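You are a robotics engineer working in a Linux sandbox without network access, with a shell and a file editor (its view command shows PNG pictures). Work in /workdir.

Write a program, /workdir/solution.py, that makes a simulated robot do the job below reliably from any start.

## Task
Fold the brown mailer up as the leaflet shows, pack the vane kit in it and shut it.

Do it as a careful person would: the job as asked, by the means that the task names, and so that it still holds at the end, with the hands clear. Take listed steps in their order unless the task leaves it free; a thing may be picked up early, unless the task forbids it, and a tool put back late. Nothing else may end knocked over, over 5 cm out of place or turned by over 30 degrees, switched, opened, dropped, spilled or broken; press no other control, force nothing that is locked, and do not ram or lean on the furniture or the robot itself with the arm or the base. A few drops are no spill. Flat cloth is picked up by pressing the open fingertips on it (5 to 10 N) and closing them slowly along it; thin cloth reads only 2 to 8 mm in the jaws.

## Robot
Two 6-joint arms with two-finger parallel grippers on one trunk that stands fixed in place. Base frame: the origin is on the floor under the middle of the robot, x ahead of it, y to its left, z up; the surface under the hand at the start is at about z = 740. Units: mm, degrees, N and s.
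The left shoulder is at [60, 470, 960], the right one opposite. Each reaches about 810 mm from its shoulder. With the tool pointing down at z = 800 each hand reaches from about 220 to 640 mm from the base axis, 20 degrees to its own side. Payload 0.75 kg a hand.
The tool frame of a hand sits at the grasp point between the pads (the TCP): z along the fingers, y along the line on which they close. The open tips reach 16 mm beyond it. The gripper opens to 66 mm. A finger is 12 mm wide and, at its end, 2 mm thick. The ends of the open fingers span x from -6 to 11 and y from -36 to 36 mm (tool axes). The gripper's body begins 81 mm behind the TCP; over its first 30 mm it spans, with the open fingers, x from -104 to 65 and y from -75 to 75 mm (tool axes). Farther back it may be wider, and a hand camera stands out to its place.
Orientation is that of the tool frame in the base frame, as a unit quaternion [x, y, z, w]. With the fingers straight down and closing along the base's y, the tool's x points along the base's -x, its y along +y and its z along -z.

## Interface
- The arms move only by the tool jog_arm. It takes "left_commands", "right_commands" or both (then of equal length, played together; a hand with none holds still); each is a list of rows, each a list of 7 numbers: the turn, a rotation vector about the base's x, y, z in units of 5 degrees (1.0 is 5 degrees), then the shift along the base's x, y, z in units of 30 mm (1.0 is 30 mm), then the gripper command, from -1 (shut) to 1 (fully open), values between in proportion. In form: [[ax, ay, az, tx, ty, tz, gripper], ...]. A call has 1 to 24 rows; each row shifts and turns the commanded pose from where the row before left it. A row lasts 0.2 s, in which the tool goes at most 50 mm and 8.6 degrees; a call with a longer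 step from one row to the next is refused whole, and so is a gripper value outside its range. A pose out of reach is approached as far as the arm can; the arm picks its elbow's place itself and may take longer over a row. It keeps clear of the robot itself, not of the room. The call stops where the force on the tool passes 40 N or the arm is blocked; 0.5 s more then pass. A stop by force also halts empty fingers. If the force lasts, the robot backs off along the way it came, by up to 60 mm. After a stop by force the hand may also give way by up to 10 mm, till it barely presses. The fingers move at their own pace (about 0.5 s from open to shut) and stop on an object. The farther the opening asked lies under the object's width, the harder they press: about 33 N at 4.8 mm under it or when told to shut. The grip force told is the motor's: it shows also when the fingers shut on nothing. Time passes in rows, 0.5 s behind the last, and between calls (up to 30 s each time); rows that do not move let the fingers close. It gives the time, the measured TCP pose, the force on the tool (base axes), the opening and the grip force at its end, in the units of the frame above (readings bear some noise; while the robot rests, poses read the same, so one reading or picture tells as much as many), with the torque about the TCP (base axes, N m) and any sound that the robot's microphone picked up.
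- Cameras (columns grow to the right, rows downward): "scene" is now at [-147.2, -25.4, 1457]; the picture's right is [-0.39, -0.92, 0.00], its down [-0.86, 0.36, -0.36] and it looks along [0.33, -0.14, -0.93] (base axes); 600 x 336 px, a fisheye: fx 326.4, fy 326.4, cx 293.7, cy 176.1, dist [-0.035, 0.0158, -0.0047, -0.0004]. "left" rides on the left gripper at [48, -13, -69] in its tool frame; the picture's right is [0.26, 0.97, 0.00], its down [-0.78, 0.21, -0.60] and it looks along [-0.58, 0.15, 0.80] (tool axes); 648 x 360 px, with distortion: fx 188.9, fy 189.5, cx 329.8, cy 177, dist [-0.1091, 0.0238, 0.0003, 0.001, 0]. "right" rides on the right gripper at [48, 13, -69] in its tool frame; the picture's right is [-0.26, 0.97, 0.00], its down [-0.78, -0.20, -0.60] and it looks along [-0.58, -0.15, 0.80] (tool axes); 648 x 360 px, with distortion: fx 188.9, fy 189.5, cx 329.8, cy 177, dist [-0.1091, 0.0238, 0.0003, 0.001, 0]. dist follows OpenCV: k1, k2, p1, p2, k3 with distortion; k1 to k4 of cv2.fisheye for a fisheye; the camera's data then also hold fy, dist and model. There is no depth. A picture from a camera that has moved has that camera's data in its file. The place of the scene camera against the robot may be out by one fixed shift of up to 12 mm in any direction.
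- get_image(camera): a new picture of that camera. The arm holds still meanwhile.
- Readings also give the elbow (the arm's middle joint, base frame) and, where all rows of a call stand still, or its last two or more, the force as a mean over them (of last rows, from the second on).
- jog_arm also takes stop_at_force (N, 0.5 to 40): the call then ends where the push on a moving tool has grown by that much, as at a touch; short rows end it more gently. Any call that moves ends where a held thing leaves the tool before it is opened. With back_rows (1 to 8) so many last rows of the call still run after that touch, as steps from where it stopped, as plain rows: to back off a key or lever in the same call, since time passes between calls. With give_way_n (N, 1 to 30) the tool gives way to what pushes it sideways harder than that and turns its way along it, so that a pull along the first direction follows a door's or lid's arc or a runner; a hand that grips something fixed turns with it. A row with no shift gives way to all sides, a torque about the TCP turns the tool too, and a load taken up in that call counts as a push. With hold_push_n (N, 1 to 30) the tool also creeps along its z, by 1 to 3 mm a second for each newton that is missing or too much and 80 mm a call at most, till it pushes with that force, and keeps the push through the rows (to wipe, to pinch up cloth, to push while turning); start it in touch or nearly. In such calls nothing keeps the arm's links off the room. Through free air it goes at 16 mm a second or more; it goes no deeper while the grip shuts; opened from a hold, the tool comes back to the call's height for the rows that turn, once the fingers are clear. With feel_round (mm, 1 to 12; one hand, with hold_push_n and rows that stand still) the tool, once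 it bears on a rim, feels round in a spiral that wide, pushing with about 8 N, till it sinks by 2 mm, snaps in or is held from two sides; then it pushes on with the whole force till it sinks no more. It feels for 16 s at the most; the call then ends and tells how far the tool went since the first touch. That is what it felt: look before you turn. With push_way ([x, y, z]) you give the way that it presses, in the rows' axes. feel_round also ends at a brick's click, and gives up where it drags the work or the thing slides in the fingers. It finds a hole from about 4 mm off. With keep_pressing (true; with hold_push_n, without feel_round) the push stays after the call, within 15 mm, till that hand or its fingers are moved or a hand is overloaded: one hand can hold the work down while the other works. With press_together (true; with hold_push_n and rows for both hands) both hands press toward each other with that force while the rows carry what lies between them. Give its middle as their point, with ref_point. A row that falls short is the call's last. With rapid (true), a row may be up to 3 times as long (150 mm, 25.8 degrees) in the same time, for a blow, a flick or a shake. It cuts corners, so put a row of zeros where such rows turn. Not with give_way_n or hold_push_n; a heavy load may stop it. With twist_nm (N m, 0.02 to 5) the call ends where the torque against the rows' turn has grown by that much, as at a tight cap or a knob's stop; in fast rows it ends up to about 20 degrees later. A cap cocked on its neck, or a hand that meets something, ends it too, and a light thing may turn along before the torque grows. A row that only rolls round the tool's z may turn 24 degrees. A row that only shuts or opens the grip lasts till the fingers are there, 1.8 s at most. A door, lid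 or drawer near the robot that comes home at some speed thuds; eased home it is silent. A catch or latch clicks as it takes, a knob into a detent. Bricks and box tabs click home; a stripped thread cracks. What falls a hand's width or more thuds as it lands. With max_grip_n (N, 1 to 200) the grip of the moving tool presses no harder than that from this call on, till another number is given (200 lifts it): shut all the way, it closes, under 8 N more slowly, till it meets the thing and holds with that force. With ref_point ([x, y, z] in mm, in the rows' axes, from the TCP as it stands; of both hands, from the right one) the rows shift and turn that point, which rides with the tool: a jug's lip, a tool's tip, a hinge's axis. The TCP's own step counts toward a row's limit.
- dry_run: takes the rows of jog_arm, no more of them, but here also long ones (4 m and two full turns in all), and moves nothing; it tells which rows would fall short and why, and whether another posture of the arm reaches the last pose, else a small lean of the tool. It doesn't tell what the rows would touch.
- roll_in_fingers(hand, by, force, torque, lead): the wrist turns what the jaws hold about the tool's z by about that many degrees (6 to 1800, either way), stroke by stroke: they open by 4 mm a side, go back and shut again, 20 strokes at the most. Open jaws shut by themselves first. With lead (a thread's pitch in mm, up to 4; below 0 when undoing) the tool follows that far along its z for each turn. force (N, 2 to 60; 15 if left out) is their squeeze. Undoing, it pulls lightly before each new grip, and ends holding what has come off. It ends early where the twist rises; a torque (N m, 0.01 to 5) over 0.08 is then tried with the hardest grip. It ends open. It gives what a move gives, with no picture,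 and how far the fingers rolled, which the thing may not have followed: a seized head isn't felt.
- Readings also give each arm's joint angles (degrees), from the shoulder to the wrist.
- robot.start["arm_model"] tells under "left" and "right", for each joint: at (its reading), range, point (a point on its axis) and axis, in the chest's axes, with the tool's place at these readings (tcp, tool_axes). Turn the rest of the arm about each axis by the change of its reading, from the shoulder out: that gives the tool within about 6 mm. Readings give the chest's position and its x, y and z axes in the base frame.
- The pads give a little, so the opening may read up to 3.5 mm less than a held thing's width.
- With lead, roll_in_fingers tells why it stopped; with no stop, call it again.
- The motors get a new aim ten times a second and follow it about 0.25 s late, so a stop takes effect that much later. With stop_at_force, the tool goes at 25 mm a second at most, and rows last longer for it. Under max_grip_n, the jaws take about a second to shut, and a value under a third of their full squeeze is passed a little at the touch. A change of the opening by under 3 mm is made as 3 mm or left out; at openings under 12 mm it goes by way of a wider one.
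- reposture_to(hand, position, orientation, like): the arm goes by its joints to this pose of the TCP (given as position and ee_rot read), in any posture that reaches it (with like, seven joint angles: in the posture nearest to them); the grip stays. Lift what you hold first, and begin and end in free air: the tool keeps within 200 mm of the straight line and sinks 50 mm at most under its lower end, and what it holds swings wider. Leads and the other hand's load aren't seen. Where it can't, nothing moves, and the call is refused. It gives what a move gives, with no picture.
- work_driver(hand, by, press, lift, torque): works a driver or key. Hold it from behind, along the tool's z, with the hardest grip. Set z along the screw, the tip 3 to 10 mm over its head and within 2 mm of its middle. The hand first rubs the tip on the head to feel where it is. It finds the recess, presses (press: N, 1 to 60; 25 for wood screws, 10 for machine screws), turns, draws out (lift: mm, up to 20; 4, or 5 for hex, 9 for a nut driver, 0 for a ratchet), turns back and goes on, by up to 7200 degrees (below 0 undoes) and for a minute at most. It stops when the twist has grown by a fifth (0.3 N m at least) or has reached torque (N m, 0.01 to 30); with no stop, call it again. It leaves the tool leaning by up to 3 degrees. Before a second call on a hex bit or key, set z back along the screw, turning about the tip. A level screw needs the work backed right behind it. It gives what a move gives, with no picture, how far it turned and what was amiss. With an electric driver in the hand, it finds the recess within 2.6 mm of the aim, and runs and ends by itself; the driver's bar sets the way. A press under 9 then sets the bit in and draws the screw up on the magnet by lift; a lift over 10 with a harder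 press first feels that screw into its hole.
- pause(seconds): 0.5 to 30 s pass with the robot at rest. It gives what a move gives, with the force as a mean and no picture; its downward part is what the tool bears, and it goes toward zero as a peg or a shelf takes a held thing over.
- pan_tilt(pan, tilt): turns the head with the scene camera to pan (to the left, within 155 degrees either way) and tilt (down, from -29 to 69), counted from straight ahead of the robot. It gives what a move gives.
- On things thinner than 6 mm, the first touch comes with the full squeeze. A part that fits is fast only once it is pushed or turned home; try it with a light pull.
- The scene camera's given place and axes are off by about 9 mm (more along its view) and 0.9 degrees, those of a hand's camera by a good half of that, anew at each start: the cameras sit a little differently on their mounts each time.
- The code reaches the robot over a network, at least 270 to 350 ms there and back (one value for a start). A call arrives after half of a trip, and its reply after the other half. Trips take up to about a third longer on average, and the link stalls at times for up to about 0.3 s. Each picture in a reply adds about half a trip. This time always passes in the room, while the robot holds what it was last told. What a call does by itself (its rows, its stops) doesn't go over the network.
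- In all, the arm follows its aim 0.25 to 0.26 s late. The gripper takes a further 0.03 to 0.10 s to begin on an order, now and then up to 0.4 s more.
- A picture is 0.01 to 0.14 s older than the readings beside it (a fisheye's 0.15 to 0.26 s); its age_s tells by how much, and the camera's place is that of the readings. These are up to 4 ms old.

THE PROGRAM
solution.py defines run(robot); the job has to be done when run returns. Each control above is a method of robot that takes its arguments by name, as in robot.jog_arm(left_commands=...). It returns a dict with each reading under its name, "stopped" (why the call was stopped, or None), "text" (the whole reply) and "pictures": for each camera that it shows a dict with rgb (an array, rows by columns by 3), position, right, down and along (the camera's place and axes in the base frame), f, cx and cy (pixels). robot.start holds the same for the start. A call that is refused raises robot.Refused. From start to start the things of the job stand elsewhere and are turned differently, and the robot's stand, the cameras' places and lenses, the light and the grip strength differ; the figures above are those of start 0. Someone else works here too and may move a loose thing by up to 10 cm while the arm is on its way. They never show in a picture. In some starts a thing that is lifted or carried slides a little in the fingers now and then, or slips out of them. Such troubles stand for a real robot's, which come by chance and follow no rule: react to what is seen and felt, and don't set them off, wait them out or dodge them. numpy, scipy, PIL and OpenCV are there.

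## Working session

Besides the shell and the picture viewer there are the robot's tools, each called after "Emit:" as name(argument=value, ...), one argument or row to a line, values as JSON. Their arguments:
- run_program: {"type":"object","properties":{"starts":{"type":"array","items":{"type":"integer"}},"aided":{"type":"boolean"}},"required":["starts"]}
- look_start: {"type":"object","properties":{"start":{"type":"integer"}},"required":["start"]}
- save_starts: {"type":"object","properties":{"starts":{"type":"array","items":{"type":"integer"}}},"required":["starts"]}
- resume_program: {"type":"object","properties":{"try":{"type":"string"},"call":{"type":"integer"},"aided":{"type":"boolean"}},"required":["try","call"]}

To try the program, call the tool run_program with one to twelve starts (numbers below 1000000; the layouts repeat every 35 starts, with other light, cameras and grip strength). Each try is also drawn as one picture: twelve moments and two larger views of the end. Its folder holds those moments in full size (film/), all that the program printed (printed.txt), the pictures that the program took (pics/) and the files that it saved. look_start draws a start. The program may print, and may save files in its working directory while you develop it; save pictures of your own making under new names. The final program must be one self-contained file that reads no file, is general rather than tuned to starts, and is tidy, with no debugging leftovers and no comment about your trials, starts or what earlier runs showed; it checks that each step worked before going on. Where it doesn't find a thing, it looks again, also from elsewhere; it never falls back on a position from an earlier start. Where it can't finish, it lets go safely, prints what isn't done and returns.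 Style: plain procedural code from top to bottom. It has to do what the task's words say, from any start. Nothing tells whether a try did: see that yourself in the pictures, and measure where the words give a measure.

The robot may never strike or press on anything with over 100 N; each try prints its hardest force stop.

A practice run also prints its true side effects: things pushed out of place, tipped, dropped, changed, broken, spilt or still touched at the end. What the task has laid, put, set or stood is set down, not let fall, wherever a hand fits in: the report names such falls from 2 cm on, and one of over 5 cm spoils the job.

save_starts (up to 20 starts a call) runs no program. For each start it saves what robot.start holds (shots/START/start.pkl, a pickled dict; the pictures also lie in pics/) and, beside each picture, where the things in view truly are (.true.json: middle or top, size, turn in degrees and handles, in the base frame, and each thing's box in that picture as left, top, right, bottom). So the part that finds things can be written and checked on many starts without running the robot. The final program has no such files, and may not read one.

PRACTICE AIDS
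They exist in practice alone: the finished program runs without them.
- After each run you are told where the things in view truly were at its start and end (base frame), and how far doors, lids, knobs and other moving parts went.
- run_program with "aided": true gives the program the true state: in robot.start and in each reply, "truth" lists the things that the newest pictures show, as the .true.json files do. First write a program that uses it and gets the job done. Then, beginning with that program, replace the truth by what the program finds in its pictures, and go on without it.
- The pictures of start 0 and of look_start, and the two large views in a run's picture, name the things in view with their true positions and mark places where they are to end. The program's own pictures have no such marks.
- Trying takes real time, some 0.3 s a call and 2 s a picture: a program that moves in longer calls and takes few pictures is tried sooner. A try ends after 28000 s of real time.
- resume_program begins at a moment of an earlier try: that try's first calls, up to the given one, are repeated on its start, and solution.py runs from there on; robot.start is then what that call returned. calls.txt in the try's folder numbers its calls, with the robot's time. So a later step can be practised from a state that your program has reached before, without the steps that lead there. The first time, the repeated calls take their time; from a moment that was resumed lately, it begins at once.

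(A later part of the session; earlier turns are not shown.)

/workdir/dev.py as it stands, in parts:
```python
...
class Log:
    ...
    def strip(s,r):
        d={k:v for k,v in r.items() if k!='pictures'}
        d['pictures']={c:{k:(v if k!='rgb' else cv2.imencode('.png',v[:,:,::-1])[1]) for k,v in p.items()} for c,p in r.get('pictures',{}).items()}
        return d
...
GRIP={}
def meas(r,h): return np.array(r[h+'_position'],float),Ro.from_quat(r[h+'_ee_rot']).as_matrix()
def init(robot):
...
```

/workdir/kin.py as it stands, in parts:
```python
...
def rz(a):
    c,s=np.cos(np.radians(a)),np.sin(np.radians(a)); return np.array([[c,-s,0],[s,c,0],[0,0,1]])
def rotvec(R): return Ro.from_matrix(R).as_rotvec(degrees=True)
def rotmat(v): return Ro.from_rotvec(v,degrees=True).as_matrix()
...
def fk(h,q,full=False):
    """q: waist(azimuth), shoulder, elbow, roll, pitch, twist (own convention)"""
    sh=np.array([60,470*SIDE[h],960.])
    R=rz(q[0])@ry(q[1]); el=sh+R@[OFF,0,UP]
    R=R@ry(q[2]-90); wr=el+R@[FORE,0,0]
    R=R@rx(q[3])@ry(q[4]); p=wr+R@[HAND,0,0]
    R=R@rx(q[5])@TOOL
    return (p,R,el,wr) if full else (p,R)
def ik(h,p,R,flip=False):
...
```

Emit:
run_program(
  starts=[10],
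  aided=true,
)

```text
start 10: the program ran to its end; ended at 107 s after 70 calls; force stops 0; side effects: none; picture: runs/005_start10/film.png
truly, at the start (base frame, mm): brown mailer middle [424.0, 195.0, 741.0], turned -61.0 degrees; vane kit middle [557.0, -49.0, 753.0], turned -82.0 degrees; brown mailer inside top [428.0, 197.0, 743.0], turned -61.0 degrees; brown mailer left wall top middle [354.0, 321.0, 741.0], turned to 0.0 degrees (shut 90.0, open 0.0); brown mailer left inner wall middle [340.0, 347.0, 741.0], turned to 0.0 degrees (shut 90.0, open 0.0); brown mailer left outer wall middle [368.0, 295.0, 741.0], turned to -0.0 degrees (shut 90.0, open 0.0); brown mailer left back ear middle [440.0, 326.0, 741.0], turned to 0.0 degrees (shut 90.0, open 0.0); brown mailer right front ear middle [408.0, 63.0, 741.0], turned to -0.0 degrees (shut 90.0, open 0.0); brown mailer left front ear middle [304.0, 251.0, 741.0], turned to -0.0 degrees (shut 90.0, open 0.0); brown mailer left lid wing middle [515.0, 355.0, 741.0], turned to 0.0 degrees (shut 90.0, open 0.0); brown mailer back wall middle [493.0, 233.0, 741.0], turned to -0.0 degrees (shut 90.0, open 0.0); brown mailer right wall top middle [494.0, 68.0, 741.0], turned to 0.0 degrees (shut 90.0, open 0.0); brown mailer right inner wall middle [508.0, 42.0, 741.0], turned to 0.0 degrees (shut 90.0, open 0.0); brown mailer right outer wall middle [480.0, 94.0, 741.0], turned to -0.0 degrees (shut 90.0, open 0.0); brown mailer front wall middle [355.0, 156.0, 741.0], turned to 0.0 degrees (shut 90.0, open 0.0); brown mailer lid middle [561.0, 270.0, 741.0], turned to -0.0 degrees (shut 90.0, open 0.0)
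truly, at the end (base frame, mm): brown mailer middle [424.0, 195.0, 741.0], turned -61.0 degrees; vane kit middle [557.0, -49.0, 753.0], turned -82.0 degrees; brown mailer inside top [428.0, 197.0, 743.0], turned -61.0 degrees; brown mailer right front ear middle [408.0, 63.0, 741.0], turned to -0.0 degrees (shut 90.0, open 0.0); brown mailer front wall middle [355.0, 156.0, 741.0], turned to 0.0 degrees (shut 90.0, open 0.0); brown mailer right outer wall middle [480.0, 94.0, 741.0], turned to -0.0 degrees (shut 90.0, open 0.0); brown mailer right wall top middle [494.0, 68.0, 741.0], turned to 0.0 degrees (shut 90.0, open 0.0); brown mailer right inner wall middle [508.0, 42.0, 741.0], turned to 0.0 degrees (shut 90.0, open 0.0); brown mailer left front ear middle [304.0, 251.0, 741.0], turned to -0.0 degrees (shut 90.0, open 0.0); brown mailer right back ear middle [544.0, 138.0, 741.0], turned to 0.0 degrees (shut 90.0, open 0.0); brown mailer left outer wall middle [368.0, 295.0, 741.0], turned to -0.0 degrees (shut 90.0, open 0.0); brown mailer back wall middle [493.0, 233.0, 741.0], turned to -0.0 degrees (shut 90.0, open 0.0); brown mailer left wall top middle [354.0, 321.0, 741.0], turned to 0.0 degrees (shut 90.0, open 0.0); brown mailer left inner wall middle [340.0, 347.0, 741.0], turned to 0.0 degrees (shut 90.0, open 0.0); brown mailer left back ear middle [440.0, 326.0, 741.0], turned to 0.0 degrees (shut 90.0, open 0.0); brown mailer lid middle [561.0, 270.0, 741.0], turned to -0.0 degrees (shut 90.0, open 0.0)
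truly, parts that move: brown mailer left wall top turns from 90 (shut) to 0 (open) degrees: 0 at the start, 0 to 0 on the way, 0 at the end; brown mailer left inner wall turns from 90 (shut) to 0 (open) degrees: 0 at the start, 0 to 0 on the way, 0 at the end; brown mailer left outer wall turns from 90 (shut) to 0 (open) degrees: -0 at the start, -0 to -0 on the way, -0 at the end; brown mailer left back ear turns from 90 (shut) to 0 (open) degrees: 0 at the start, 0 to 0 on the way, 0 at the end; brown mailer right front ear turns from 90 (shut) to 0 (open) degrees: -0 at the start, -0 to -0 on the way, -0 at the end; brown mailer left front ear turns from 90 (shut) to 0 (open) degrees: -0 at the start, -0 to -0 on the way, -0 at the end; brown mailer left lid wing turns from 90 (shut) to 0 (open) degrees: 0 at the start, 0 to 0 on the way, 0 at the end; brown mailer back wall turns from 90 (shut) to 0 (open) degrees: -0 at the start, -0 to -0 on the way, -0 at the end
```

```bash
cd /workdir; ls runs; ls runs/*start10
```

```text
002_start1
004_start25
005_start10
calls.txt
film
film.png
log.pkl
pics
printed.txt
solution.py
```

```bash
cd /workdir; cat > lg.py <<'E'
import pickle,glob,cv2,numpy as np
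from kin import *
np.set_printoptions(precision=2,suppress=True,linewidth=170)
def load(d=None):
    if d is None: d=sorted(glob.glob('runs/*/log.pkl'))[-1][:-8]
    elif isinstance(d,int): d=glob.glob(f'runs/{d:03d}_*')[0]
    L=pickle.load(open(d+'/log.pkl','rb'))
    for n,k,r in L:
        for c,p in r['pictures'].items(): p['rgb']=cv2.imdecode(p['rgb'],1)[:,:,::-1].copy()
    return L
def pics(L,cam=None,tag=None):
    return [(i,c,r['pictures'][c],r) for i,(n,k,r) in enumerate(L) for c in r['pictures'] if i and (cam is None or c==cam) and (tag is None or r.get('tag')==tag)]
def sheet(ims,cols=3,out='v/m.png',labels=None,scale=1):
    h=max(i.shape[0] for i in ims); w=max(i.shape[1] for i in ims); rows=(len(ims)+cols-1)//cols
    M=np.zeros((rows*h,cols*w,3),np.uint8)
    for k,i in enumerate(ims):
        i=np.ascontiguousarray(i).copy()
        if labels: cv2.putText(i,str(labels[k]),(3,14),0,0.5,(255,0,0),1,cv2.LINE_AA)
        M[(k//cols)*h:(k//cols)*h+i.shape[0],(k%cols)*w:(k%cols)*w+i.shape[1]]=i
    if scale!=1: M=cv2.resize(M,None,fx=scale,fy=scale,interpolation=cv2.INTER_CUBIC if scale>1 else cv2.INTER_AREA)
    cv2.imwrite(out,M[:,:,::-1])
def meas(r,h): return np.array(r[h+'_position'],float),Ro.from_quat(r[h+'_ee_rot']).as_matrix()
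E
python3 - <<'E'
from lg import *
L=load()
P=pics(L)
sheet([p['rgb'] for i,c,p,r in P],3,labels=[i for i,c,p,r in P],scale=0.9)
for i,(n,k,r) in enumerate(L):
    if r.get('tag')=='servo':
        p,R=meas(r,'left'); c=r['cmd']['left']
        print(i,n[:3],c[0],p-c[0],ik('left',p,R)-ik('left',*c),r['left_ft_force'])
print(L[3][2].keys(), L[2][2].keys())
E
```

```text
24 jog [350. 200. 890.] [-1.9  1.6 -8. ] [-0.24  1.12  0.07  0.51  0.18 -0.61] [2.7, -3.8, -0.1]
25 jog [350. 200. 850.] [1.1 0.6 5. ] [ 0.02 -0.75  0.04  0.38  0.21 -0.43] [0.6, -0.1, 1.8]
26 jog [350. 200. 850.] [0.9 0.7 4.1] [ 0.01 -0.68  0.15  0.38  0.04 -0.44] [0.2, -0.3, 2.2]
27 jog [350. 200. 853.] [0.8 0.9 0.9] [ 0.02 -0.37  0.38  0.38 -0.51 -0.43] [-0.2, -0.1, 0.0]
28 jog [350. 200. 856.] [-0.3  1.9 -2.1] [-0.03  0.03  0.44  0.5  -0.4  -0.55] [0.0, -0.1, -0.1]
29 jog [350. 200. 859.] [-1.5  3.1 -5. ] [ 0.01  0.3   0.69  0.41 -0.51 -0.46] [0.0, -0.7, -0.6]
30 jog [350. 200. 862.] [-3.2  4.6 -8.2] [-0.01  0.64  0.89  0.44 -0.4  -0.49] [-0.3, 1.0, -1.4]
31 jog [350. 200. 865.] [ -3.8   5.2 -10.8] [ 0.03  0.91  1.06  0.35 -0.6  -0.4 ] [-0.1, 0.9, -2.2]
32 jog [350. 200. 868.] [ -4.5   5.7 -11.7] [ 0.01  1.03  1.07  0.36 -0.41 -0.42] [-0.2, 0.2, -2.9]
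33 jog [350. 200. 871.] [ -4.   5. -12.] [-0.02  1.18  0.9   0.36 -0.39 -0.44] [0.1, -0.1, -2.7]
34 jog [350. 200. 868.] [-3.5  4.5 -8.6] [-0.02  0.85  0.64  0.35  0.04 -0.44] [2.1, -2.3, -1.2]
35 jog [350. 200. 865.] [-2.2  3.5 -5.5] [-0.03  0.48  0.51  0.43 -0.03 -0.49] [3.4, -2.3, -0.8]
36 jog [350. 200. 862.] [-1.1  2.2 -2.5] [-0.01  0.21  0.25  0.31  0.1  -0.41] [2.0, -2.6, 0.3]
37 jog [350. 200. 859.] [-0.1  1.2  0.4] [-0.09 -0.14  0.14  0.49  0.07 -0.59] [1.3, -1.3, 1.6]
38 jog [350. 200. 856.] [-0.3  1.3  2.3] [-0.05 -0.51  0.28  0.39  0.05 -0.5 ] [0.4, -0.5, 1.5]
39 jog [350. 200. 853.] [0.3 0.7 4.8] [-0.05 -0.74  0.07  0.38  0.34 -0.5 ] [0.8, 0.0, 2.1]
40 jog [350. 200. 850.] [0.1 0.7 4.9] [-0.07 -0.86  0.25  0.38  0.12 -0.52] [0.4, 0.2, 0.8]
41 jog [350. 200. 847.] [0.1 0.6 4.4] [-0.08 -0.8   0.27  0.38  0.04 -0.54] [0.4, -0.3, 1.8]
42 jog [350. 200. 844.] [0.1 0.6 4.2] [-0.08 -0.78  0.29  0.38 -0.   -0.54] [0.1, -0.5, 2.1]
43 jog [352. 200. 844.] [-2.   1.1  2.8] [-0.28 -0.78  0.62  0.5  -0.1  -0.8 ] [-0.8, 0.6, 2.1]
44 jog [354. 200. 844.] [-4.3  1.6  0.8] [-0.41 -0.74  1.03  0.4  -0.3  -0.89] [-2.0, 2.1, 0.8]
45 jog [356. 200. 844.] [-3.2  2.   1.3] [-0.26 -0.8   1.01  0.4  -0.39 -0.72] [-3.4, 2.6, 0.1]
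46 jog [358. 200. 844.] [-3.7  1.5  0.8] [-0.36 -0.75  1.05  0.4  -0.48 -0.82] [-3.1, 3.0, 0.7]
47 jog [360. 200. 844.] [-3.1  2.   0.8] [-0.24 -0.73  1.03  0.39 -0.47 -0.7 ] [-3.5, 3.5, 0.0]
48 jog [358. 200. 844.] [-1.   2.   0.8] [-0.04 -0.5   0.64  0.39 -0.31 -0.5 ] [-0.7, 1.9, 0.7]
49 jog [356. 200. 844.] [0.8 1.8 0.7] [ 0.11 -0.26  0.27  0.39 -0.18 -0.35] [1.5, -0.6, 0.4]
50 jog [354. 200. 844.] [ 0.2  2.  -0.7] [ 0.07 -0.02  0.21  0.41 -0.03 -0.41] [1.6, -1.7, 0.6]
51 jog [352. 200. 844.] [-0.1  2.6 -2. ] [ 0.14  0.16  0.22  0.32  0.02 -0.29] [2.5, -1.8, 0.2]
52 jog [350. 200. 844.] [-0.5  2.4 -3.2] [ 0.07  0.44  0.04  0.33  0.24 -0.36] [2.6, -1.7, 0.8]
53 jog [348. 200. 844.] [-1.   1.9 -4.3] [-0.03  0.65 -0.04  0.34  0.27 -0.47] [3.5, -2.4, -0.8]
54 jog [346. 200. 844.] [-2.1  2.2 -5.9] [-0.16  0.81  0.08  0.44  0.23 -0.65] [2.5, -2.9, -0.6]
55 jog [344. 200. 844.] [-1.6  2.3 -7.1] [-0.1   1.    0.07  0.44  0.06 -0.59] [3.6, -2.8, -1.3]
56 pau [344. 200. 844.] [-2.3  2.4 -6.7] [-0.16  0.87  0.19  0.44  0.07 -0.65] [2.4, -1.9, -1.3]
57 pau [344. 200. 844.] [-2.6  2.3 -6.3] [-0.2   0.72  0.35  0.43 -0.1  -0.57] [2.1, -1.4, -0.1]
dict_keys(['stopped', 'text', 'taken', 'truth', 'pictures', 'tag', 'cmd']) dict_keys(['stopped', 'text', 'time_s', 'left_position', 'left_ee_rot', 'left_ft_force', 'left_mean force', 'left_torque', 'left_gripper_width', 'left_gripper_force', 'left_joint angles', 'left_elbow', 'right_position', 'right_ee_rot', 'right_ft_force', 'right_mean force', 'right_torque', 'right_gripper_width', 'right_gripper_force', 'right_joint angles', 'right_elbow', "left joints allow a turn about the tool's z of", 'chest position', 'chest axes', 'head pan, tilt', 'truth', 'pictures', 'tag', 'cmd'])
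```

View /workdir/v/m.png

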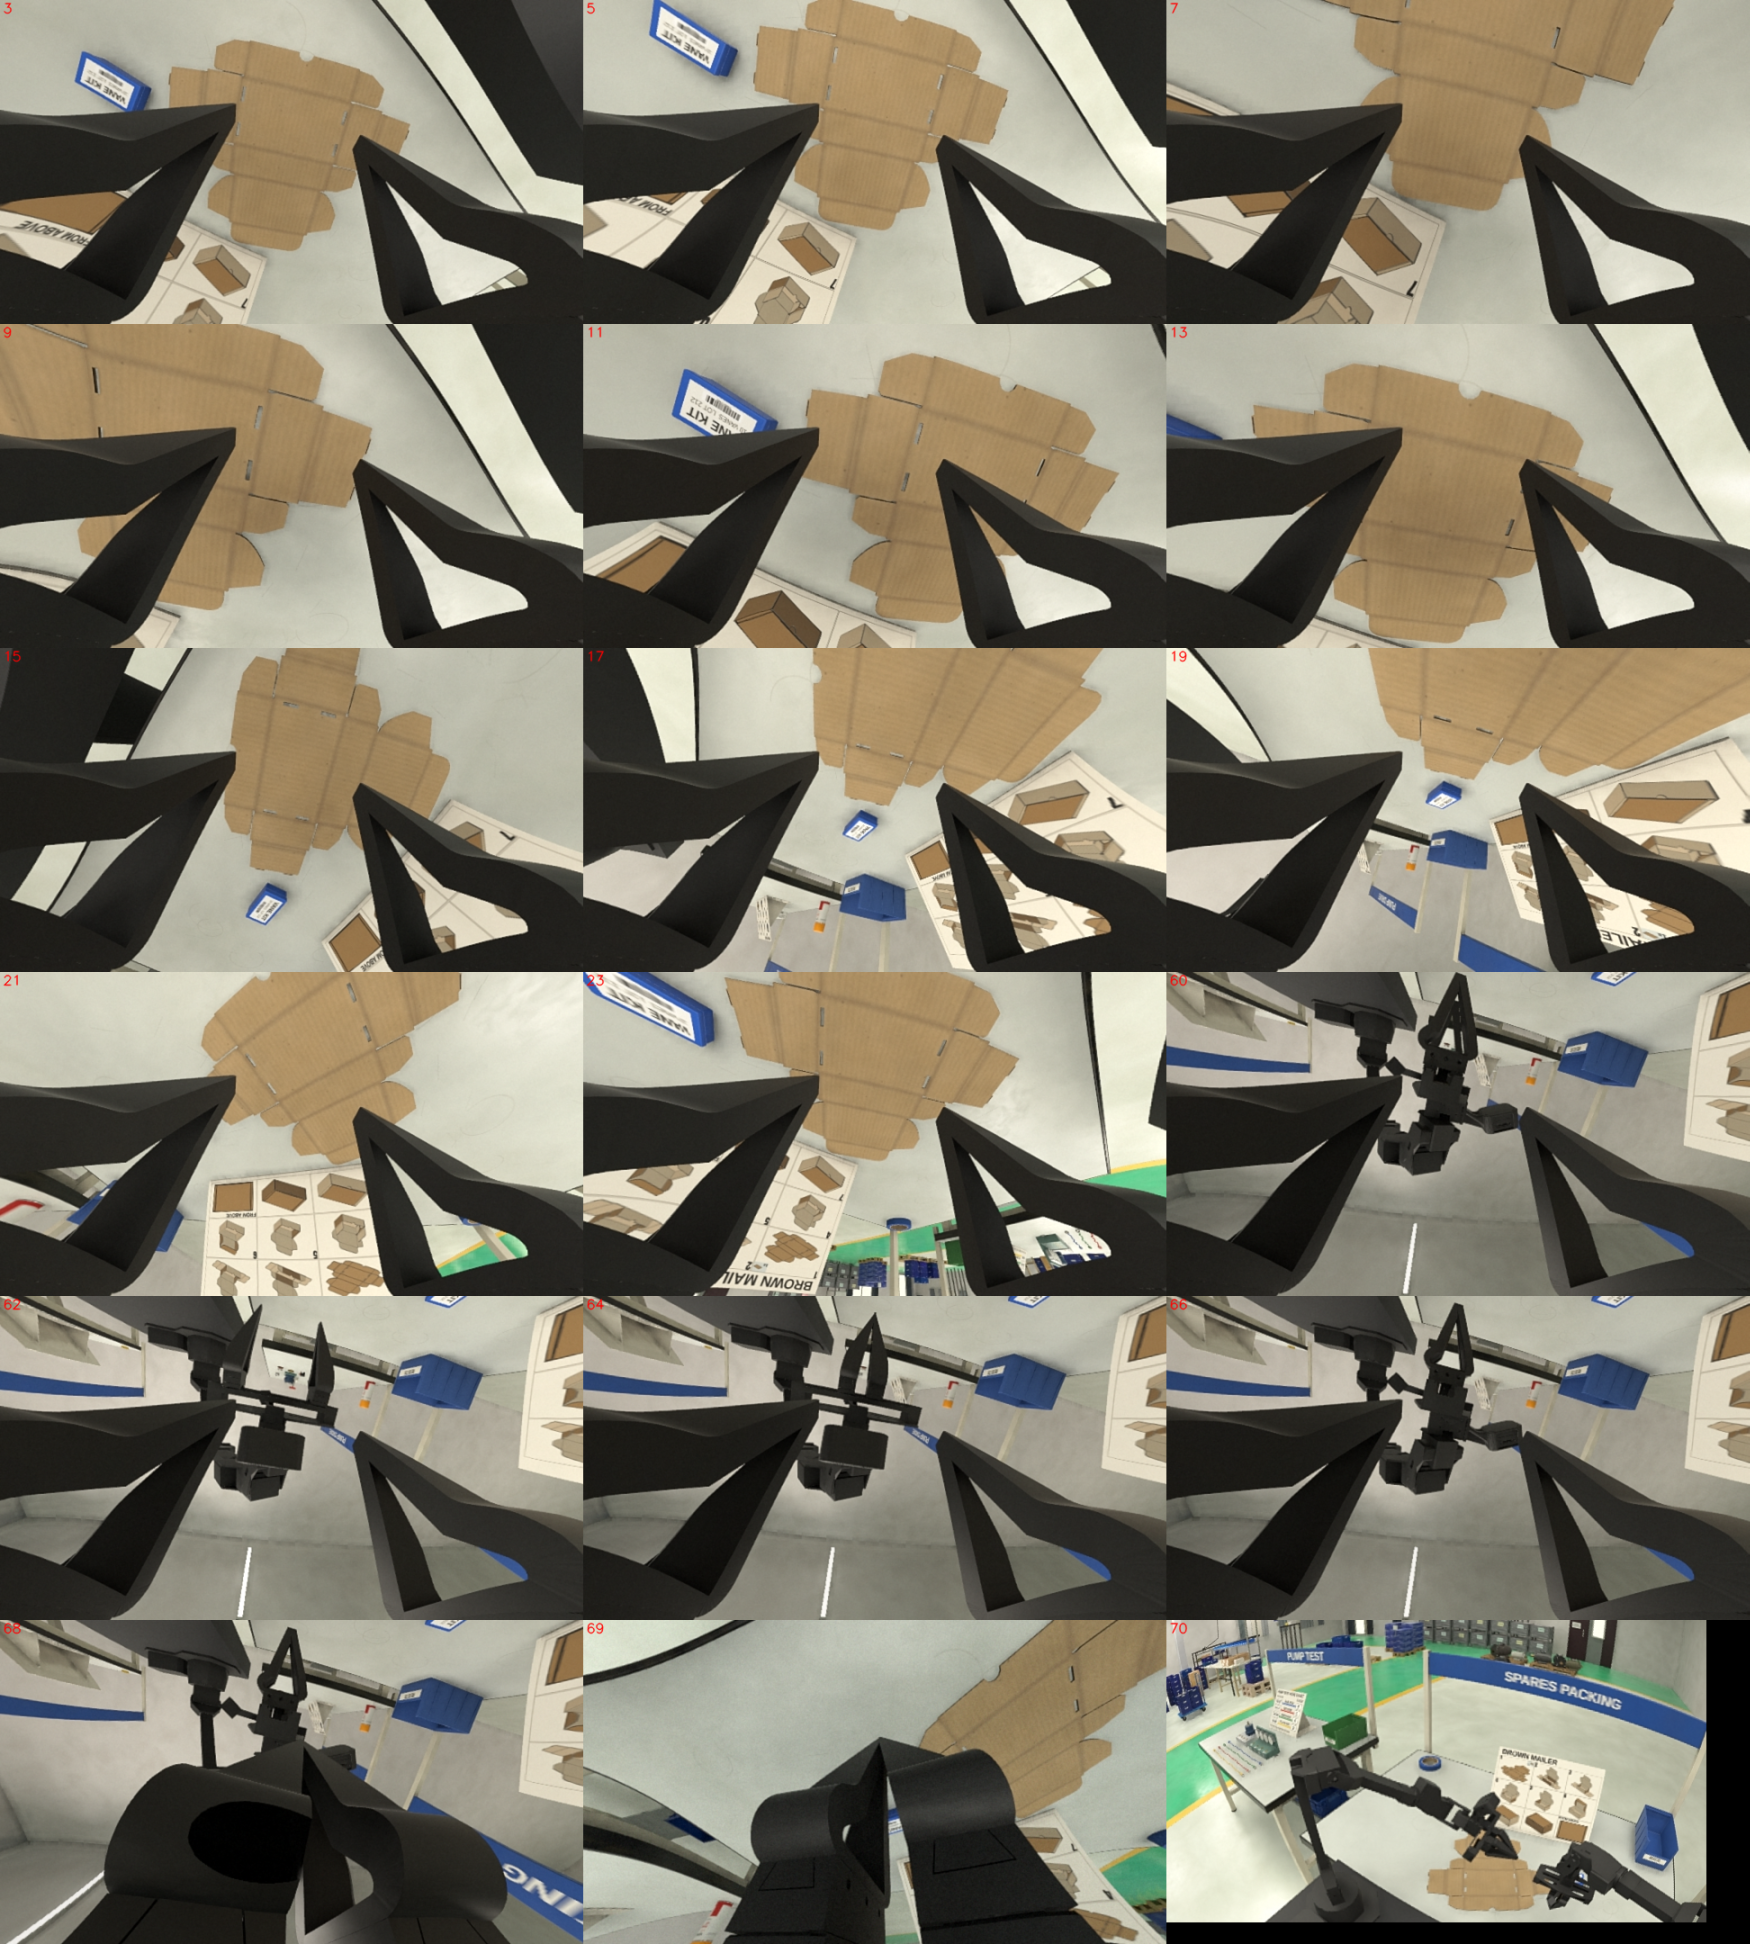

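```bash
cd /workdir; cat > cam.py <<'E'
def project(pic, pts):
    """pixels and depth of points given in the camera's own axes"""
    z = np.maximum(pts[..., 2], 1e-3)
    x, y = pts[..., 0] / z, pts[..., 1] / z
    k = pic['dist']
    r2 = x * x + y * y
    if pic['model'] == 'fisheye':
        r = np.sqrt(r2) + 1e-9
        t = np.arctan(r)
        s = t * (1 + k[0] * t**2 + k[1] * t**4 + k[2] * t**6 + k[3] * t**8) / r
        u, v = x * s, y * s
    else:
        s = 1 + k[0] * r2 + k[1] * r2**2 + k[4] * r2**3
        u = x * s + 2 * k[2] * x * y + k[3] * (r2 + 2 * x * x)
        v = y * s + k[2] * (r2 + 2 * y * y) + 2 * k[3] * x * y
    return np.stack([pic['f'] * u + pic['cx'], pic['fy'] * v + pic['cy']], -1)
def campose(pic):
    U,_,V=np.linalg.svd(np.column_stack([pic['right'],pic['down'],pic['along']]))
    return np.array(pic['position'],float),U@V
E
cat >> lg.py <<'E'
exec(open('cam.py').read())
def rect(pic,cp,cR,z=2.7,res=0.5,x0=-215,x1=215,y0=-120,y1=265):
    X,Y=np.meshgrid(np.arange(x0,x1,res),np.arange(y1,y0,-res))
    P=np.stack([X,Y,np.full_like(X,z)],-1)
    uv=project(pic,(P-cp)@cR).astype(np.float32)
    return cv2.remap(pic['rgb'],uv[...,0],uv[...,1],cv2.INTER_CUBIC)
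E
python3 - <<'E'
from lg import *
L=load(5)
T={t['name']:t for t in L[0][2]['truth']}
c=np.array([424,195,740.]); Y=rz(-61)
ims=[]
for i,cam,p,r in pics(L,'left','blank'):
    if i not in (5,11,9,7): continue
    cp,cR=campose(p)
    im=rect(p,Y.T@(cp-c),Y.T@cR)
    for x in range(-200,201,50): cv2.line(im,(int((x+215)*2),0),(int((x+215)*2),800),(255,0,0),1)
    for y in range(-100,251,50): cv2.line(im,(0,int((265-y)*2)),(900,int((265-y)*2)),(255,0,0),1)
    ims.append(im)
sheet(ims,2)
print(p['f'],p['cx'],p['cy'],p['dist'])
E
```

```text
188.9 329.8 177.0 [-0.11  0.02  0.    0.    0.  ]
```

View /workdir/v/m.png

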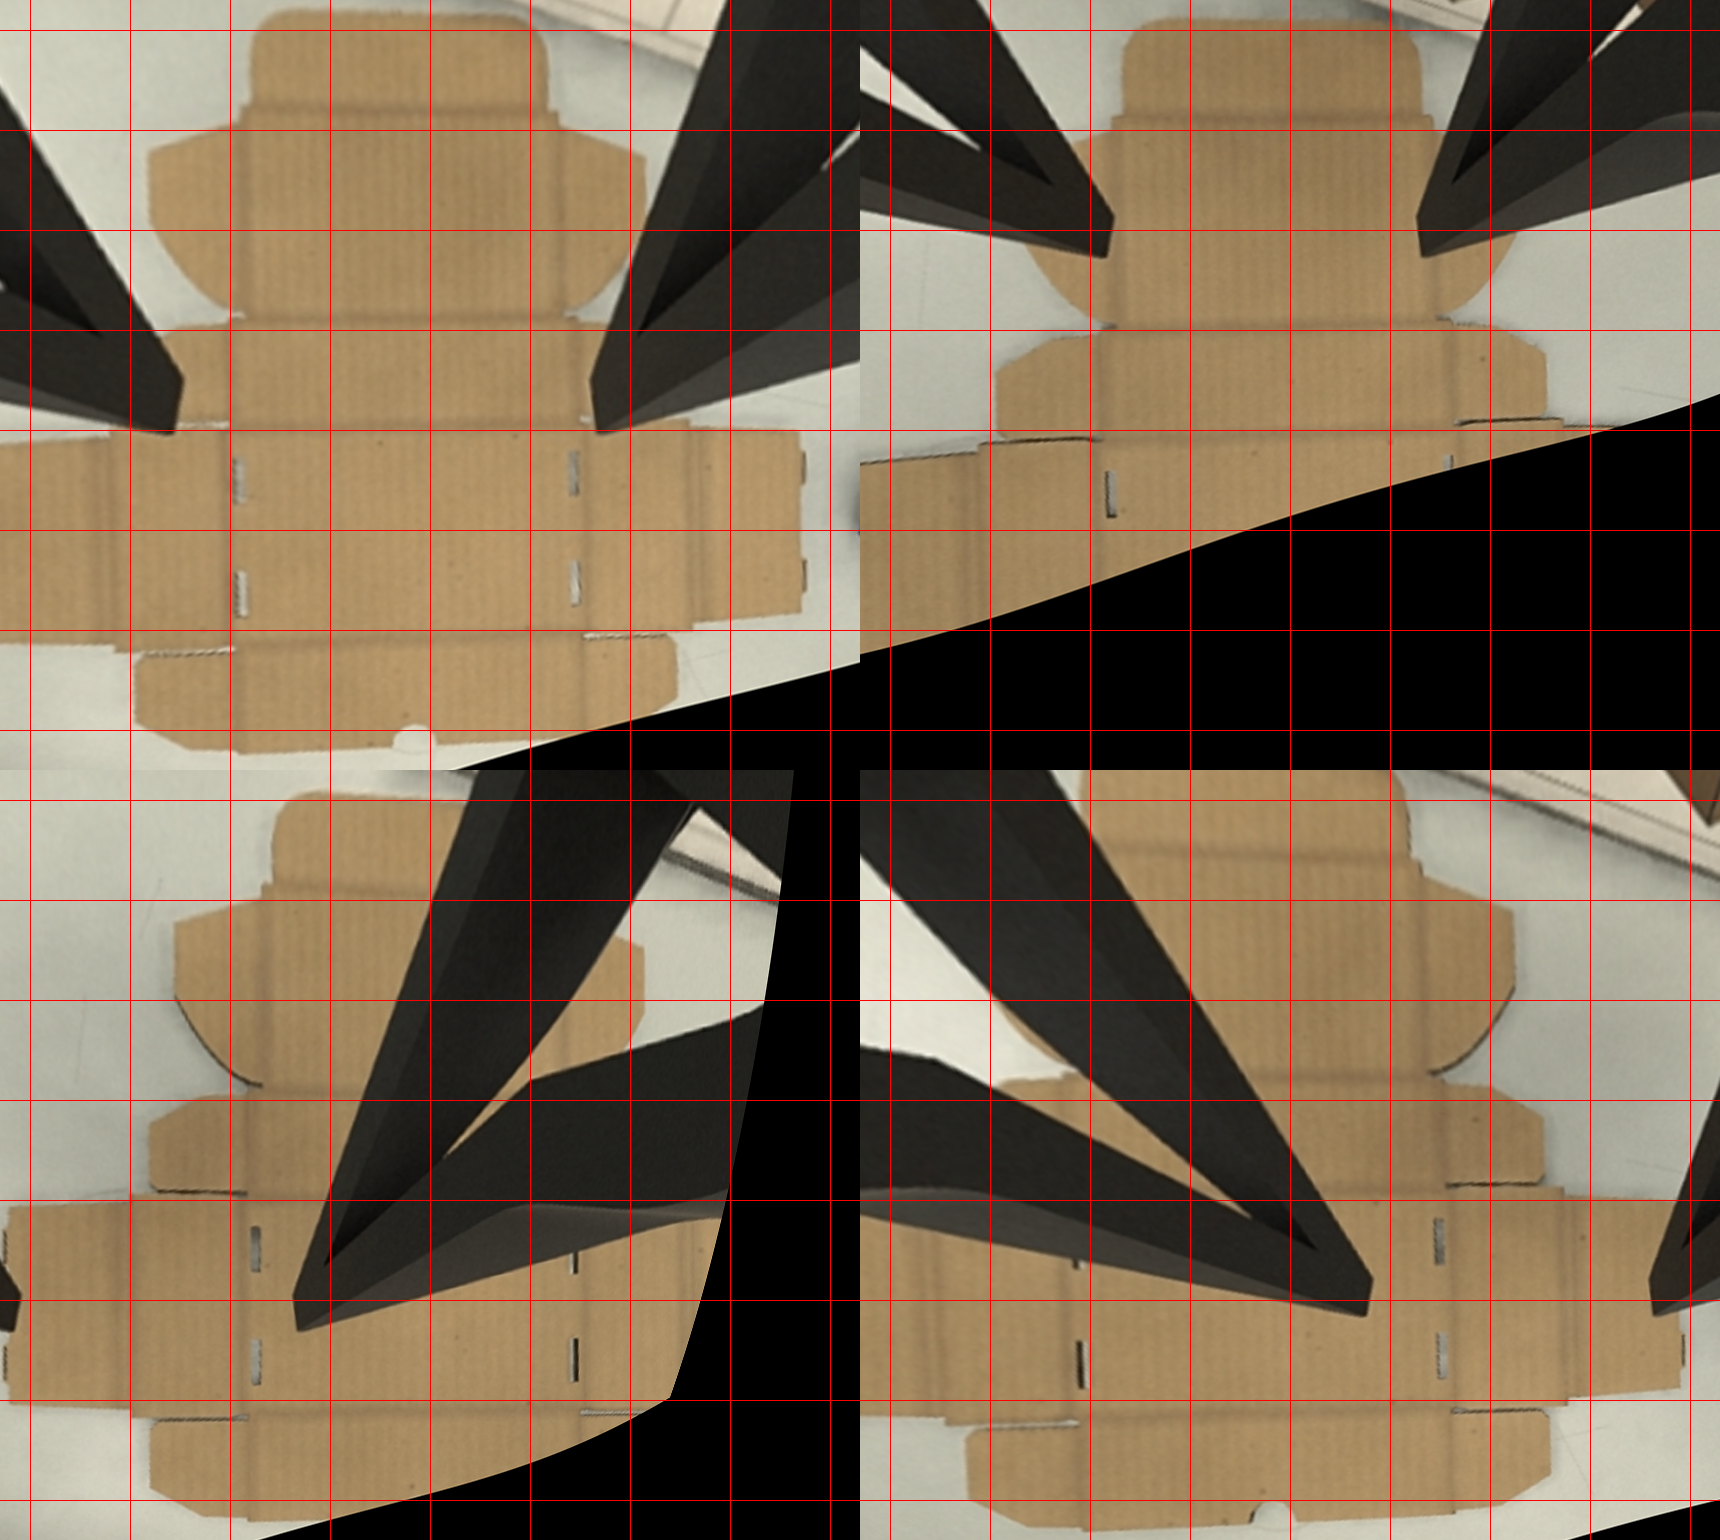

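```bash
cd /workdir; cat > fit0.py <<'E'
from lg import *
from scipy.optimize import least_squares
from scipy.ndimage import map_coordinates
half=np.array([(11,-105.4),(84.9,-105.4),(84.9,-104),(106,-103),(130.5,-89),(130.5,-58),(128,-55),(128,-52.5),(141.3,-52.5),(141.3,-49.5),(197.5,-46),(197.5,46),(141.3,49.5),(141.3,52.5),(128,52.5),(128,55),(130.5,58),(130.5,89),(106,103),(84.9,104),(84.9,105.4),(84,108),(96,118),(107,133),(115,150),(115,183),(77.2,200),(77.2,207),(73,207),(73,235),(69,246),(62,252),(55,253),(0,253)])
def samples(half,step=3):
    P=[];N=[]
    for a,b in zip(half[:-1],half[1:]):
        l=np.linalg.norm(b-a)
        if l<8: continue
        for t in np.arange(2,l-1.9,step):
            P.append(a+(b-a)*t/l); N.append(np.array([b[1]-a[1],a[0]-b[0]])/l)
    P=np.array(P);N=np.array(N)
    return np.vstack([P,P*[-1,1]]),np.vstack([N,N*[-1,1]])
def cardness(rgb):
    f=rgb.astype(np.float32); return (f[...,0]-f[...,2]), f.mean(2)
def fit(pic,cp,cR,half,wins=(14,10,6,4,3,3)):
    C,Lm=cardness(pic['rgb']); P,N=samples(half)
    for w in wins:
        # visible side faces put the outline at the table's height
        vis=((cp[:2]-P)*N).sum(1)>0
        P3=np.c_[P,np.where(vis,0.0,2.7)]; N3=np.c_[N,0*N[:,0]]
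        uv=project(pic,(P3-cp)@cR); t=project(pic,(P3+np.c_[-N[:,1],N[:,0],0*N[:,0]]-cp)@cR)-uv; n=np.c_[t[:,1],-t[:,0]]; n/=np.linalg.norm(n,axis=1)[:,None]
        n*=np.sign(((project(pic,(P3+N3-cp)@cR)-uv)*n).sum(1))[:,None]
        s=np.arange(-w-2,w+2.01,0.5); Q=uv[:,None]+s[None,:,None]*n[:,None]
        c=map_coordinates(C,[Q[...,1],Q[...,0]],order=1,cval=np.nan); l=map_coordinates(Lm,[Q[...,1],Q[...,0]],order=1,cval=0)
        g=np.nan_to_num(c[:,:-4]-c[:,4:]); k=g.argmax(1); I=np.arange(len(k)); k=np.clip(k,2,g.shape[1]-3)
        ww=np.stack([np.maximum(g[I,k+j],0) for j in range(-2,3)],1); off=s[k+2]+0.5*(ww@np.arange(-2,3))/(ww.sum(1)+1e-6)
        ok=(g[I,k]>25)&(l[I,np.minimum(k+8,len(s)-1)]>110)&(l[I,np.maximum(k-4,0)]>80)
        tgt=uv+off[:,None]*n
        def res(x): return ((project(pic,(P3[ok]-cp-x[:3])@(rotmat(x[3:])@cR))-tgt[ok])*n[ok]).sum(1)
        o=least_squares(res,np.zeros(6),loss='soft_l1',f_scale=0.5)
        cp=cp+o.x[:3]; cR=rotmat(o.x[3:])@cR
    return cp,cR,ok.sum(),np.sqrt(np.mean(o.fun**2))
if __name__=='__main__':
    L=load(5)
    c=np.array([424,195,740.]); Y=rz(-61)
    acc=[];W=[]
    for i,cam,p,r in pics(L,'left','blank'):
        cp0,cR0=campose(p); cp0=Y.T@(cp0-c); cR0=Y.T@cR0
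        cp,cR,n,e=fit(p,cp0,cR0,half)
        tp,tR=meas(L[i-1][2],'left'); tp=Y.T@(tp-c); tR=Y.T@tR
        E=cR@cR0.T
        print(i,n,round(e,2),'cam',Y@(cp-cp0),'tcp',Y@(cp+E@(tp-cp0)-tp),'rot',Y@rotvec(E),'in tool',tR.T@rotvec(E),ik('left',*meas(L[i-1][2],'left')).round())
        im=rect(p,cp,cR,res=0.25).astype(np.float32)
        X,Yy=np.meshgrid(np.arange(-215,215,.25),np.arange(265,-120,-.25)); d=np.sqrt((X-cp[0])**2+(Yy-cp[1])**2+cp[2]**2)
        w=cv2.erode((cv2.blur(im.mean(2),(25,25))>75).astype(np.uint8),np.ones((25,25)))*(cp[2]/d/d*200)**6
        acc.append(im*w[...,None]);W.append(w)
    A=sum(acc);w=sum(W); A=A+np.roll(A[:,::-1],1,1); w=w+np.roll(w[:,::-1],1,1)
    im=(A/(w[...,None]+1e-9)).clip(0,255).astype(np.uint8); cv2.imwrite('v/flat.png',im[:,:,::-1])
    im=im.copy()
    for a in half: cv2.circle(im,(int((a[0]+215)*4),int((265-a[1])*4)),2,(255,0,0),-1)
    for x in range(0,211,10): cv2.line(im,((x+215)*4,0),((x+215)*4,1600),(0,0,255) if x%50 else (255,0,0),1) if x%50==0 else None
    for y in range(-100,251,50): cv2.line(im,(0,(265-y)*4),(1800,(265-y)*4),(255,0,0),1)
    cv2.imwrite('v/m.png',im[:,800:,::-1])
E
python3 fit0.py
```

```text
3 332 1.04 cam [-1.2   4.41 -5.62] tcp [ 0.71 -0.09 -6.44] rot [-2.99 -1.09 -0.95] in tool [2.65 0.49 1.95] [-30.  28.  75. -16.  88. -57.]
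5 351 0.98 cam [-0.9   3.92 -6.22] tcp [ 1.24 -0.35 -6.92] rot [-2.8  -1.21 -1.16] in tool [2.47 0.3  2.12] [-25.  35.  63. -15.  94. -53.]
7 175 1.07 cam [-1.31  4.14 -7.79] tcp [ 1.42  0.73 -8.21] rot [-2.2  -1.61 -1.22] in tool [ 2.13 -0.34  2.06] [-17.  55.  40. -14.  99. -47.]
9 186 1.07 cam [ 4.5  -0.66 -4.92] tcp [ 5.42 -2.86 -5.38] rot [-1.61 -0.78  0.51] in tool [1.85 0.12 0.15] [-20.  20. 109. -16.  66. -41.]
11 316 1.06 cam [-2.93  8.95 -3.  ] tcp [-1.28  3.52 -3.99] rot [-3.59 -0.86 -1.27] in tool [2.95 1.   2.36] [-36.  62.  30. -17.  96. -66.]
13 297 1.18 cam [ 0.54  3.26 -5.04] tcp [ 2.07 -0.78 -5.91] rot [-2.78 -0.97 -0.4 ] in tool [2.58 0.49 1.39] [-34.  33.  88. -18.  71. -56.]
15 279 0.89 cam [ 1.93 -3.62 -9.87] tcp [ 0.43 -8.56 -9.35] rot [-3.13  0.81 -1.4 ] in tool [ 1.58 -2.31  2.14] [-40.  36.  62.   6. 101.  21.]
17 237 0.58 cam [ 0.92 -5.11 -5.24] tcp [ 1.52 -8.51 -2.27] rot [-2.67 -1.22 -0.85] in tool [ 0.36 -2.9   0.88] [-35.  18.  92.  -6.  63.  28.]
19 215 0.72 cam [8.63 0.05 1.69] tcp [ 9.33 -1.08  4.42] rot [-1.63 -1.23 -0.09] in tool [-0.2  -2.02  0.26] [-31.  14. 113. -30.  32.  53.]
21 260 1.14 cam [ 0.98  3.92 -6.2 ] tcp [ 1.86 -1.38 -5.31] rot [-3.21 -0.82 -1.69] in tool [ 2.86 -1.67  1.68] [-37.  21.  84.   0.  75. -21.]
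23 310 0.78 cam [ 1.02  1.24 -4.45] tcp [ 1.39 -1.35 -5.87] rot [-1.55  0.44 -1.22] in tool [1.34 1.1  1.04] [-45.  19.  90.  11.  70. -77.]
```

View /workdir/v/m.png

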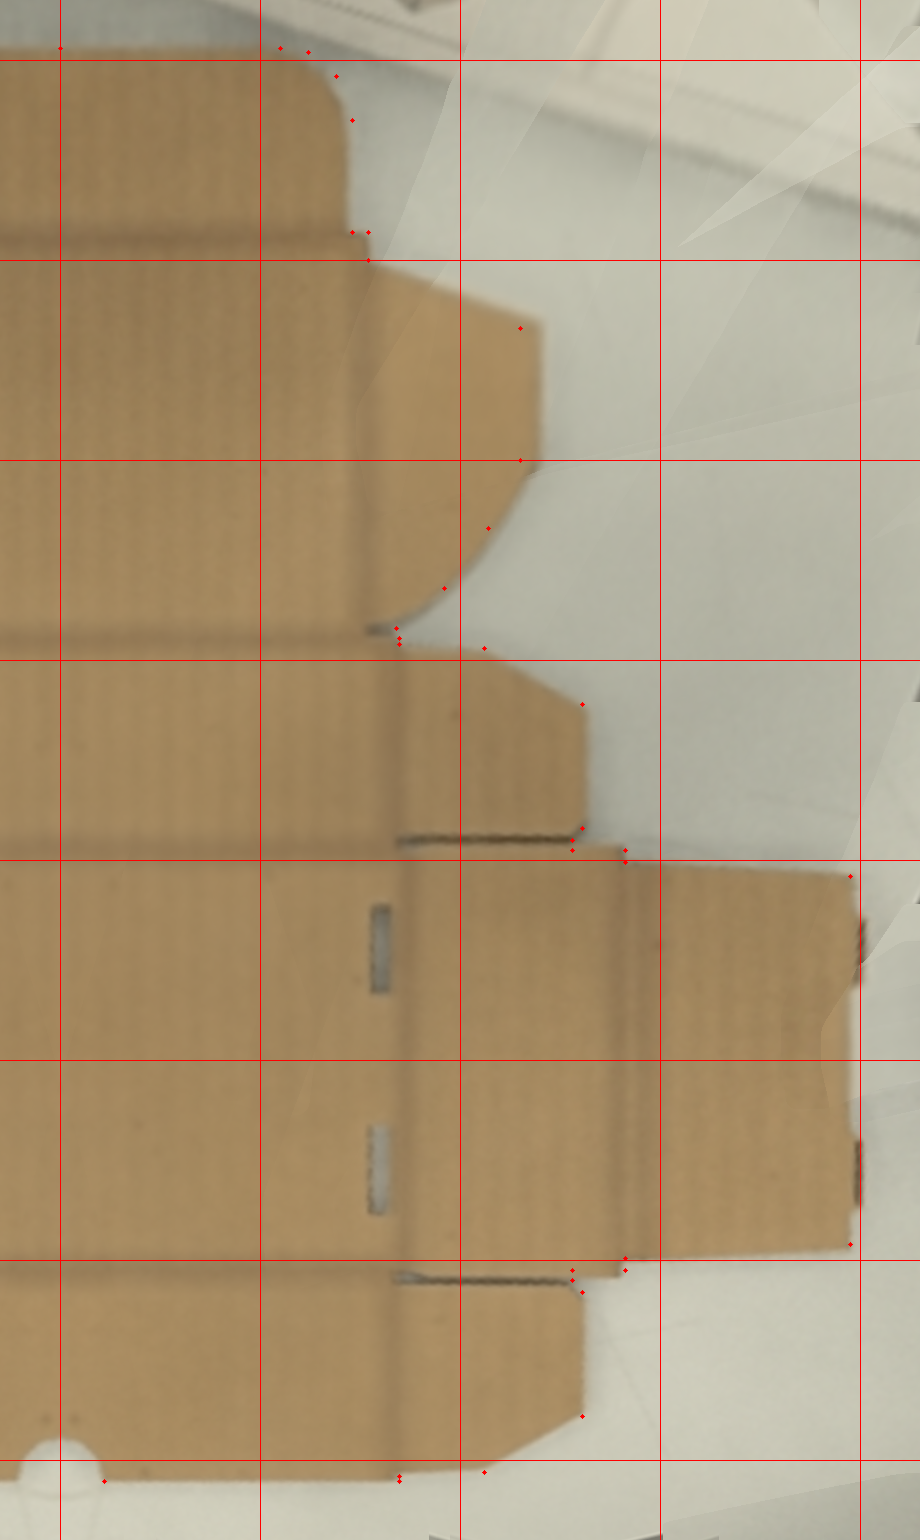

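```bash
cd /workdir; cat > fit1.py <<'E'
from fit0 import *
half=np.array([(11,-105.4),(84.9,-105.4),(84.9,-103.5),(106,-102.5),(131,-89),(131,-58),(128,-55.5),(128,-54),(141.3,-54),(141.3,-50),(197.5,-46.5),(197.5,-36.5),(200.3,-35.5),(200.3,-20),(197.5,-19),(197.5,19),(200.3,20),(200.3,35.5),(197.5,36.5),(197.5,46.5),(141.3,50),(141.3,54),(128,54),(128,55.5),(131,58),(131,89),(106,102.5),(84.9,103.5),(84.9,105.4),(83,108.5),(95,116),(107,128.5),(120.5,149),(120.5,184.5),(77.2,199.5),(77.2,207),(72,207),(72,233),(70,241),(64,249),(55,253),(0,253)])
L=load(5)
c=np.array([424,195,740.]); Y=rz(-61)
PP=pics(L,'left','blank')
pose=[(Y.T@(campose(p)[0]-c),Y.T@campose(p)[1]) for i,cam,p,r in PP]
for it in range(3):
    acc=[];W=[]
    for j,(i,cam,p,r) in enumerate(PP):
        cp,cR,n,e=fit(p,*pose[j],half,wins=(14,10,6,4,3,3) if it==0 else (3,3)); pose[j]=(cp,cR)
        if it==2: print(i,n,round(e,2),end='; ')
        im=rect(p,cp,cR,res=0.25,z=1.8).astype(np.float32)
        X,Yy=np.meshgrid(np.arange(-215,215,.25),np.arange(265,-120,-.25)); d=np.sqrt((X-cp[0])**2+(Yy-cp[1])**2+cp[2]**2)
        w=cv2.erode((cv2.blur(im.mean(2),(25,25))>75).astype(np.uint8),np.ones((25,25)))*(cp[2]/d/d*200)**6
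        acc.append(im*w[...,None]);W.append(w)
    A=sum(acc);w=sum(W); A=A+np.roll(A[:,::-1],1,1); w=w+np.roll(w[:,::-1],1,1)
    im=A/(w[...,None]+1e-9); C=im[...,0]-im[...,2]
    M=np.zeros((len(half),2,2));B=np.zeros((len(half),2))
    for j,(a,b) in enumerate(zip(half[:-1],half[1:])):
        l=np.linalg.norm(b-a)
        if l<8: continue
        n=np.array([b[1]-a[1],a[0]-b[0]])/l; ts=np.linspace(0.2,0.8,12); s=np.arange(-4,4.01,.25)
        Q=a+ts[:,None,None]*(b-a)+s[None,:,None]*n
        cc=map_coordinates(C,[(265-Q[...,1])*4,(Q[...,0]+215)*4],order=1)
        f=(cc-cc[:,-3:].mean(1)[:,None])/(cc[:,:3].mean(1)-cc[:,-3:].mean(1))[:,None]; off=f.mean(1)*8.25-4.125
        k=np.polyfit(ts,off,1) if l>25 else [0,off.mean()]
        if abs(a[1])==54 or abs(a[1])==55.5: continue
        for jj,o in ((j,k[1]),(j+1,k[0]+k[1])): M[jj]+=np.outer(n,n); B[jj]+=n*o
    half=half+np.linalg.solve(M+0.1*np.eye(2),B[...,None])[...,0]
print(); print(half.round(1).tolist())
cv2.imwrite('v/flat.png',im.clip(0,255).astype(np.uint8)[:,:,::-1])
pickle.dump([(meas(L[i-1][2],'left'),campose(p),(c+Y@cp,Y@cR)) for (i,cam,p,r),(cp,cR) in zip(PP,pose)],open('v/poses5.pkl','wb'))
E
python3 fit1.py; cat > em.py <<'E'
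from lg import *
from scipy.optimize import least_squares
D=pickle.load(open('v/poses5.pkl','rb'))
def grav(h,q):
    def U(q):
        p,R,el,wr=fk(h,q,True); sh=960
        return 0.8*(el[2]+sh)/2+0.32*el[2]*0.7+0.32*wr[2]*0.3+0.41*(0.3*el[2]+0.7*wr[2])+0.115*wr[2]+0.6*(wr+R@[-5,0,110])[2]
    return np.array([-(U(q+d)-U(q-d))/np.radians(0.2)*9.81e-3 for d in np.eye(6)*0.1])
for mode in (0,1,2):
  def res(x):
    out=[]
    for (p,R),(cp0,cR0),(cp,cR) in D:
        q=ik('left',p,R); g=grav('left',q)
        p2,R2=fk('left',q+x[:6]+(mode>0)*x[15:21]*g)
        c=p2+R2@(R.T@(cp0-p)+x[6:9]); C=R2@rotmat(x[9:12])@R.T@cR0
        c=rz(x[14])@(c-[424,195,0])+[424+x[12],195+x[13],x[21]*(mode>1)]
        C=rz(x[14])@C
        out+=[*(c-cp),*(rotvec(C@cR.T)*4)]
    return np.r_[out,x[:6]/3,x[6:9]/4,x[9:12]/.5,x[12:14]/.5,x[14]/.3,x[15:21]/2,x[21]/5]
  o=least_squares(res,np.zeros(22)); print(mode,o.x); print(np.sqrt((o.fun[:66].reshape(-1,6)**2).mean(0)))
print(o.fun[:66].reshape(-1,6))
for (p,R),(cp0,cR0),_ in D[:3]: print(R.T@(cp0-p),grav('left',ik('left',p,R)))
E
python3 em.py
```

```text
3 336 0.23; 5 347 0.25; 7 178 0.29; 9 206 0.37; 11 314 0.32; 13 307 0.29; 15 293 0.27; 17 236 0.22; 19 215 0.24; 21 273 0.28; 23 311 0.28; 
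[[11.0, -105.8], [84.9, -105.9], [84.9, -103.7], [107.4, -102.8], [133.0, -88.3], [133.1, -58.0], [128.0, -55.5], [128.0, -54.0], [141.3, -54.0], [141.3, -50.5], [199.3, -47.4], [199.3, -36.5], [200.9, -35.5], [200.9, -20.0], [199.3, -19.0], [199.2, 19.0], [201.0, 20.0], [201.0, 35.5], [199.4, 36.5], [199.4, 46.8], [141.3, 50.1], [141.3, 54.0], [128.0, 54.0], [128.0, 55.5], [133.3, 58.0], [133.3, 87.9], [107.4, 102.6], [84.9, 103.4], [84.9, 105.4], [83.0, 108.5], [95.6, 116.1], [107.0, 128.1], [120.9, 150.1], [121.1, 185.6], [77.7, 200.9], [77.2, 207.0], [72.5, 207.0], [72.7, 233.2], [70.7, 241.7], [64.7, 249.8], [54.4, 254.6], [-0.0, 254.5]]
0 [ 0.32 -0.52  0.87 -2.28 -1.74  2.58 -4.88  3.31  4.43 -0.03 -0.58  0.06 -1.49  1.02  0.23  0.    0.    0.    0.    0.    0.    0.  ]
[1.51 1.18 0.96 0.62 0.76 0.39]
1 [ 0.35 -1.25  0.38 -2.3  -1.75  2.57 -4.91  3.12  5.15 -0.01 -0.53  0.06 -1.24  0.84  0.2  -0.    0.08  0.21  0.65 -0.31 -0.    0.  ]
[1.32 1.21 0.72 0.61 0.95 0.33]
2 [ 0.25 -2.16  0.64 -2.2  -1.03  2.37 -4.69  3.44  1.74 -0.02 -0.41  0.04 -0.98  0.63  0.25  0.    0.15 -0.01  0.27 -0.42 -0.01 -9.16]
[1.16 0.92 0.67 0.57 0.74 0.36]
[[-0.12  0.28  0.49  0.05  0.1  -0.15]
 [-0.25 -0.64  0.35  0.24  0.16 -0.18]
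 [ 0.99 -1.89  1.05 -0.04  0.78 -0.18]
 [-1.93 -0.11  0.31 -0.26 -1.84 -0.57]
 [ 2.15 -1.26 -0.44  1.09  0.55 -0.49]
 [ 0.26  0.52  0.76 -0.02 -0.15  0.04]
 [ 1.76  0.62  0.19  0.01  0.46  0.2 ]
 [ 1.16  0.09 -0.48  0.3   0.81  0.06]
 [-0.28 -0.24 -1.51 -0.6  -0.5  -0.21]
 [ 0.75 -1.14 -0.21  0.89  0.67  0.71]
 [-0.57  1.28 -0.16 -0.97 -0.26  0.37]]
[ 47.72 -13.17 -69.85] [-0.    6.54  3.05  0.15 -0.11  0.  ]
[ 47.28 -12.94 -69.88] [-0.    7.1   3.08  0.15 -0.12  0.  ]
[ 47.51 -13.11 -69.69] [-0.    8.16  3.08  0.14 -0.13  0.  ]
```

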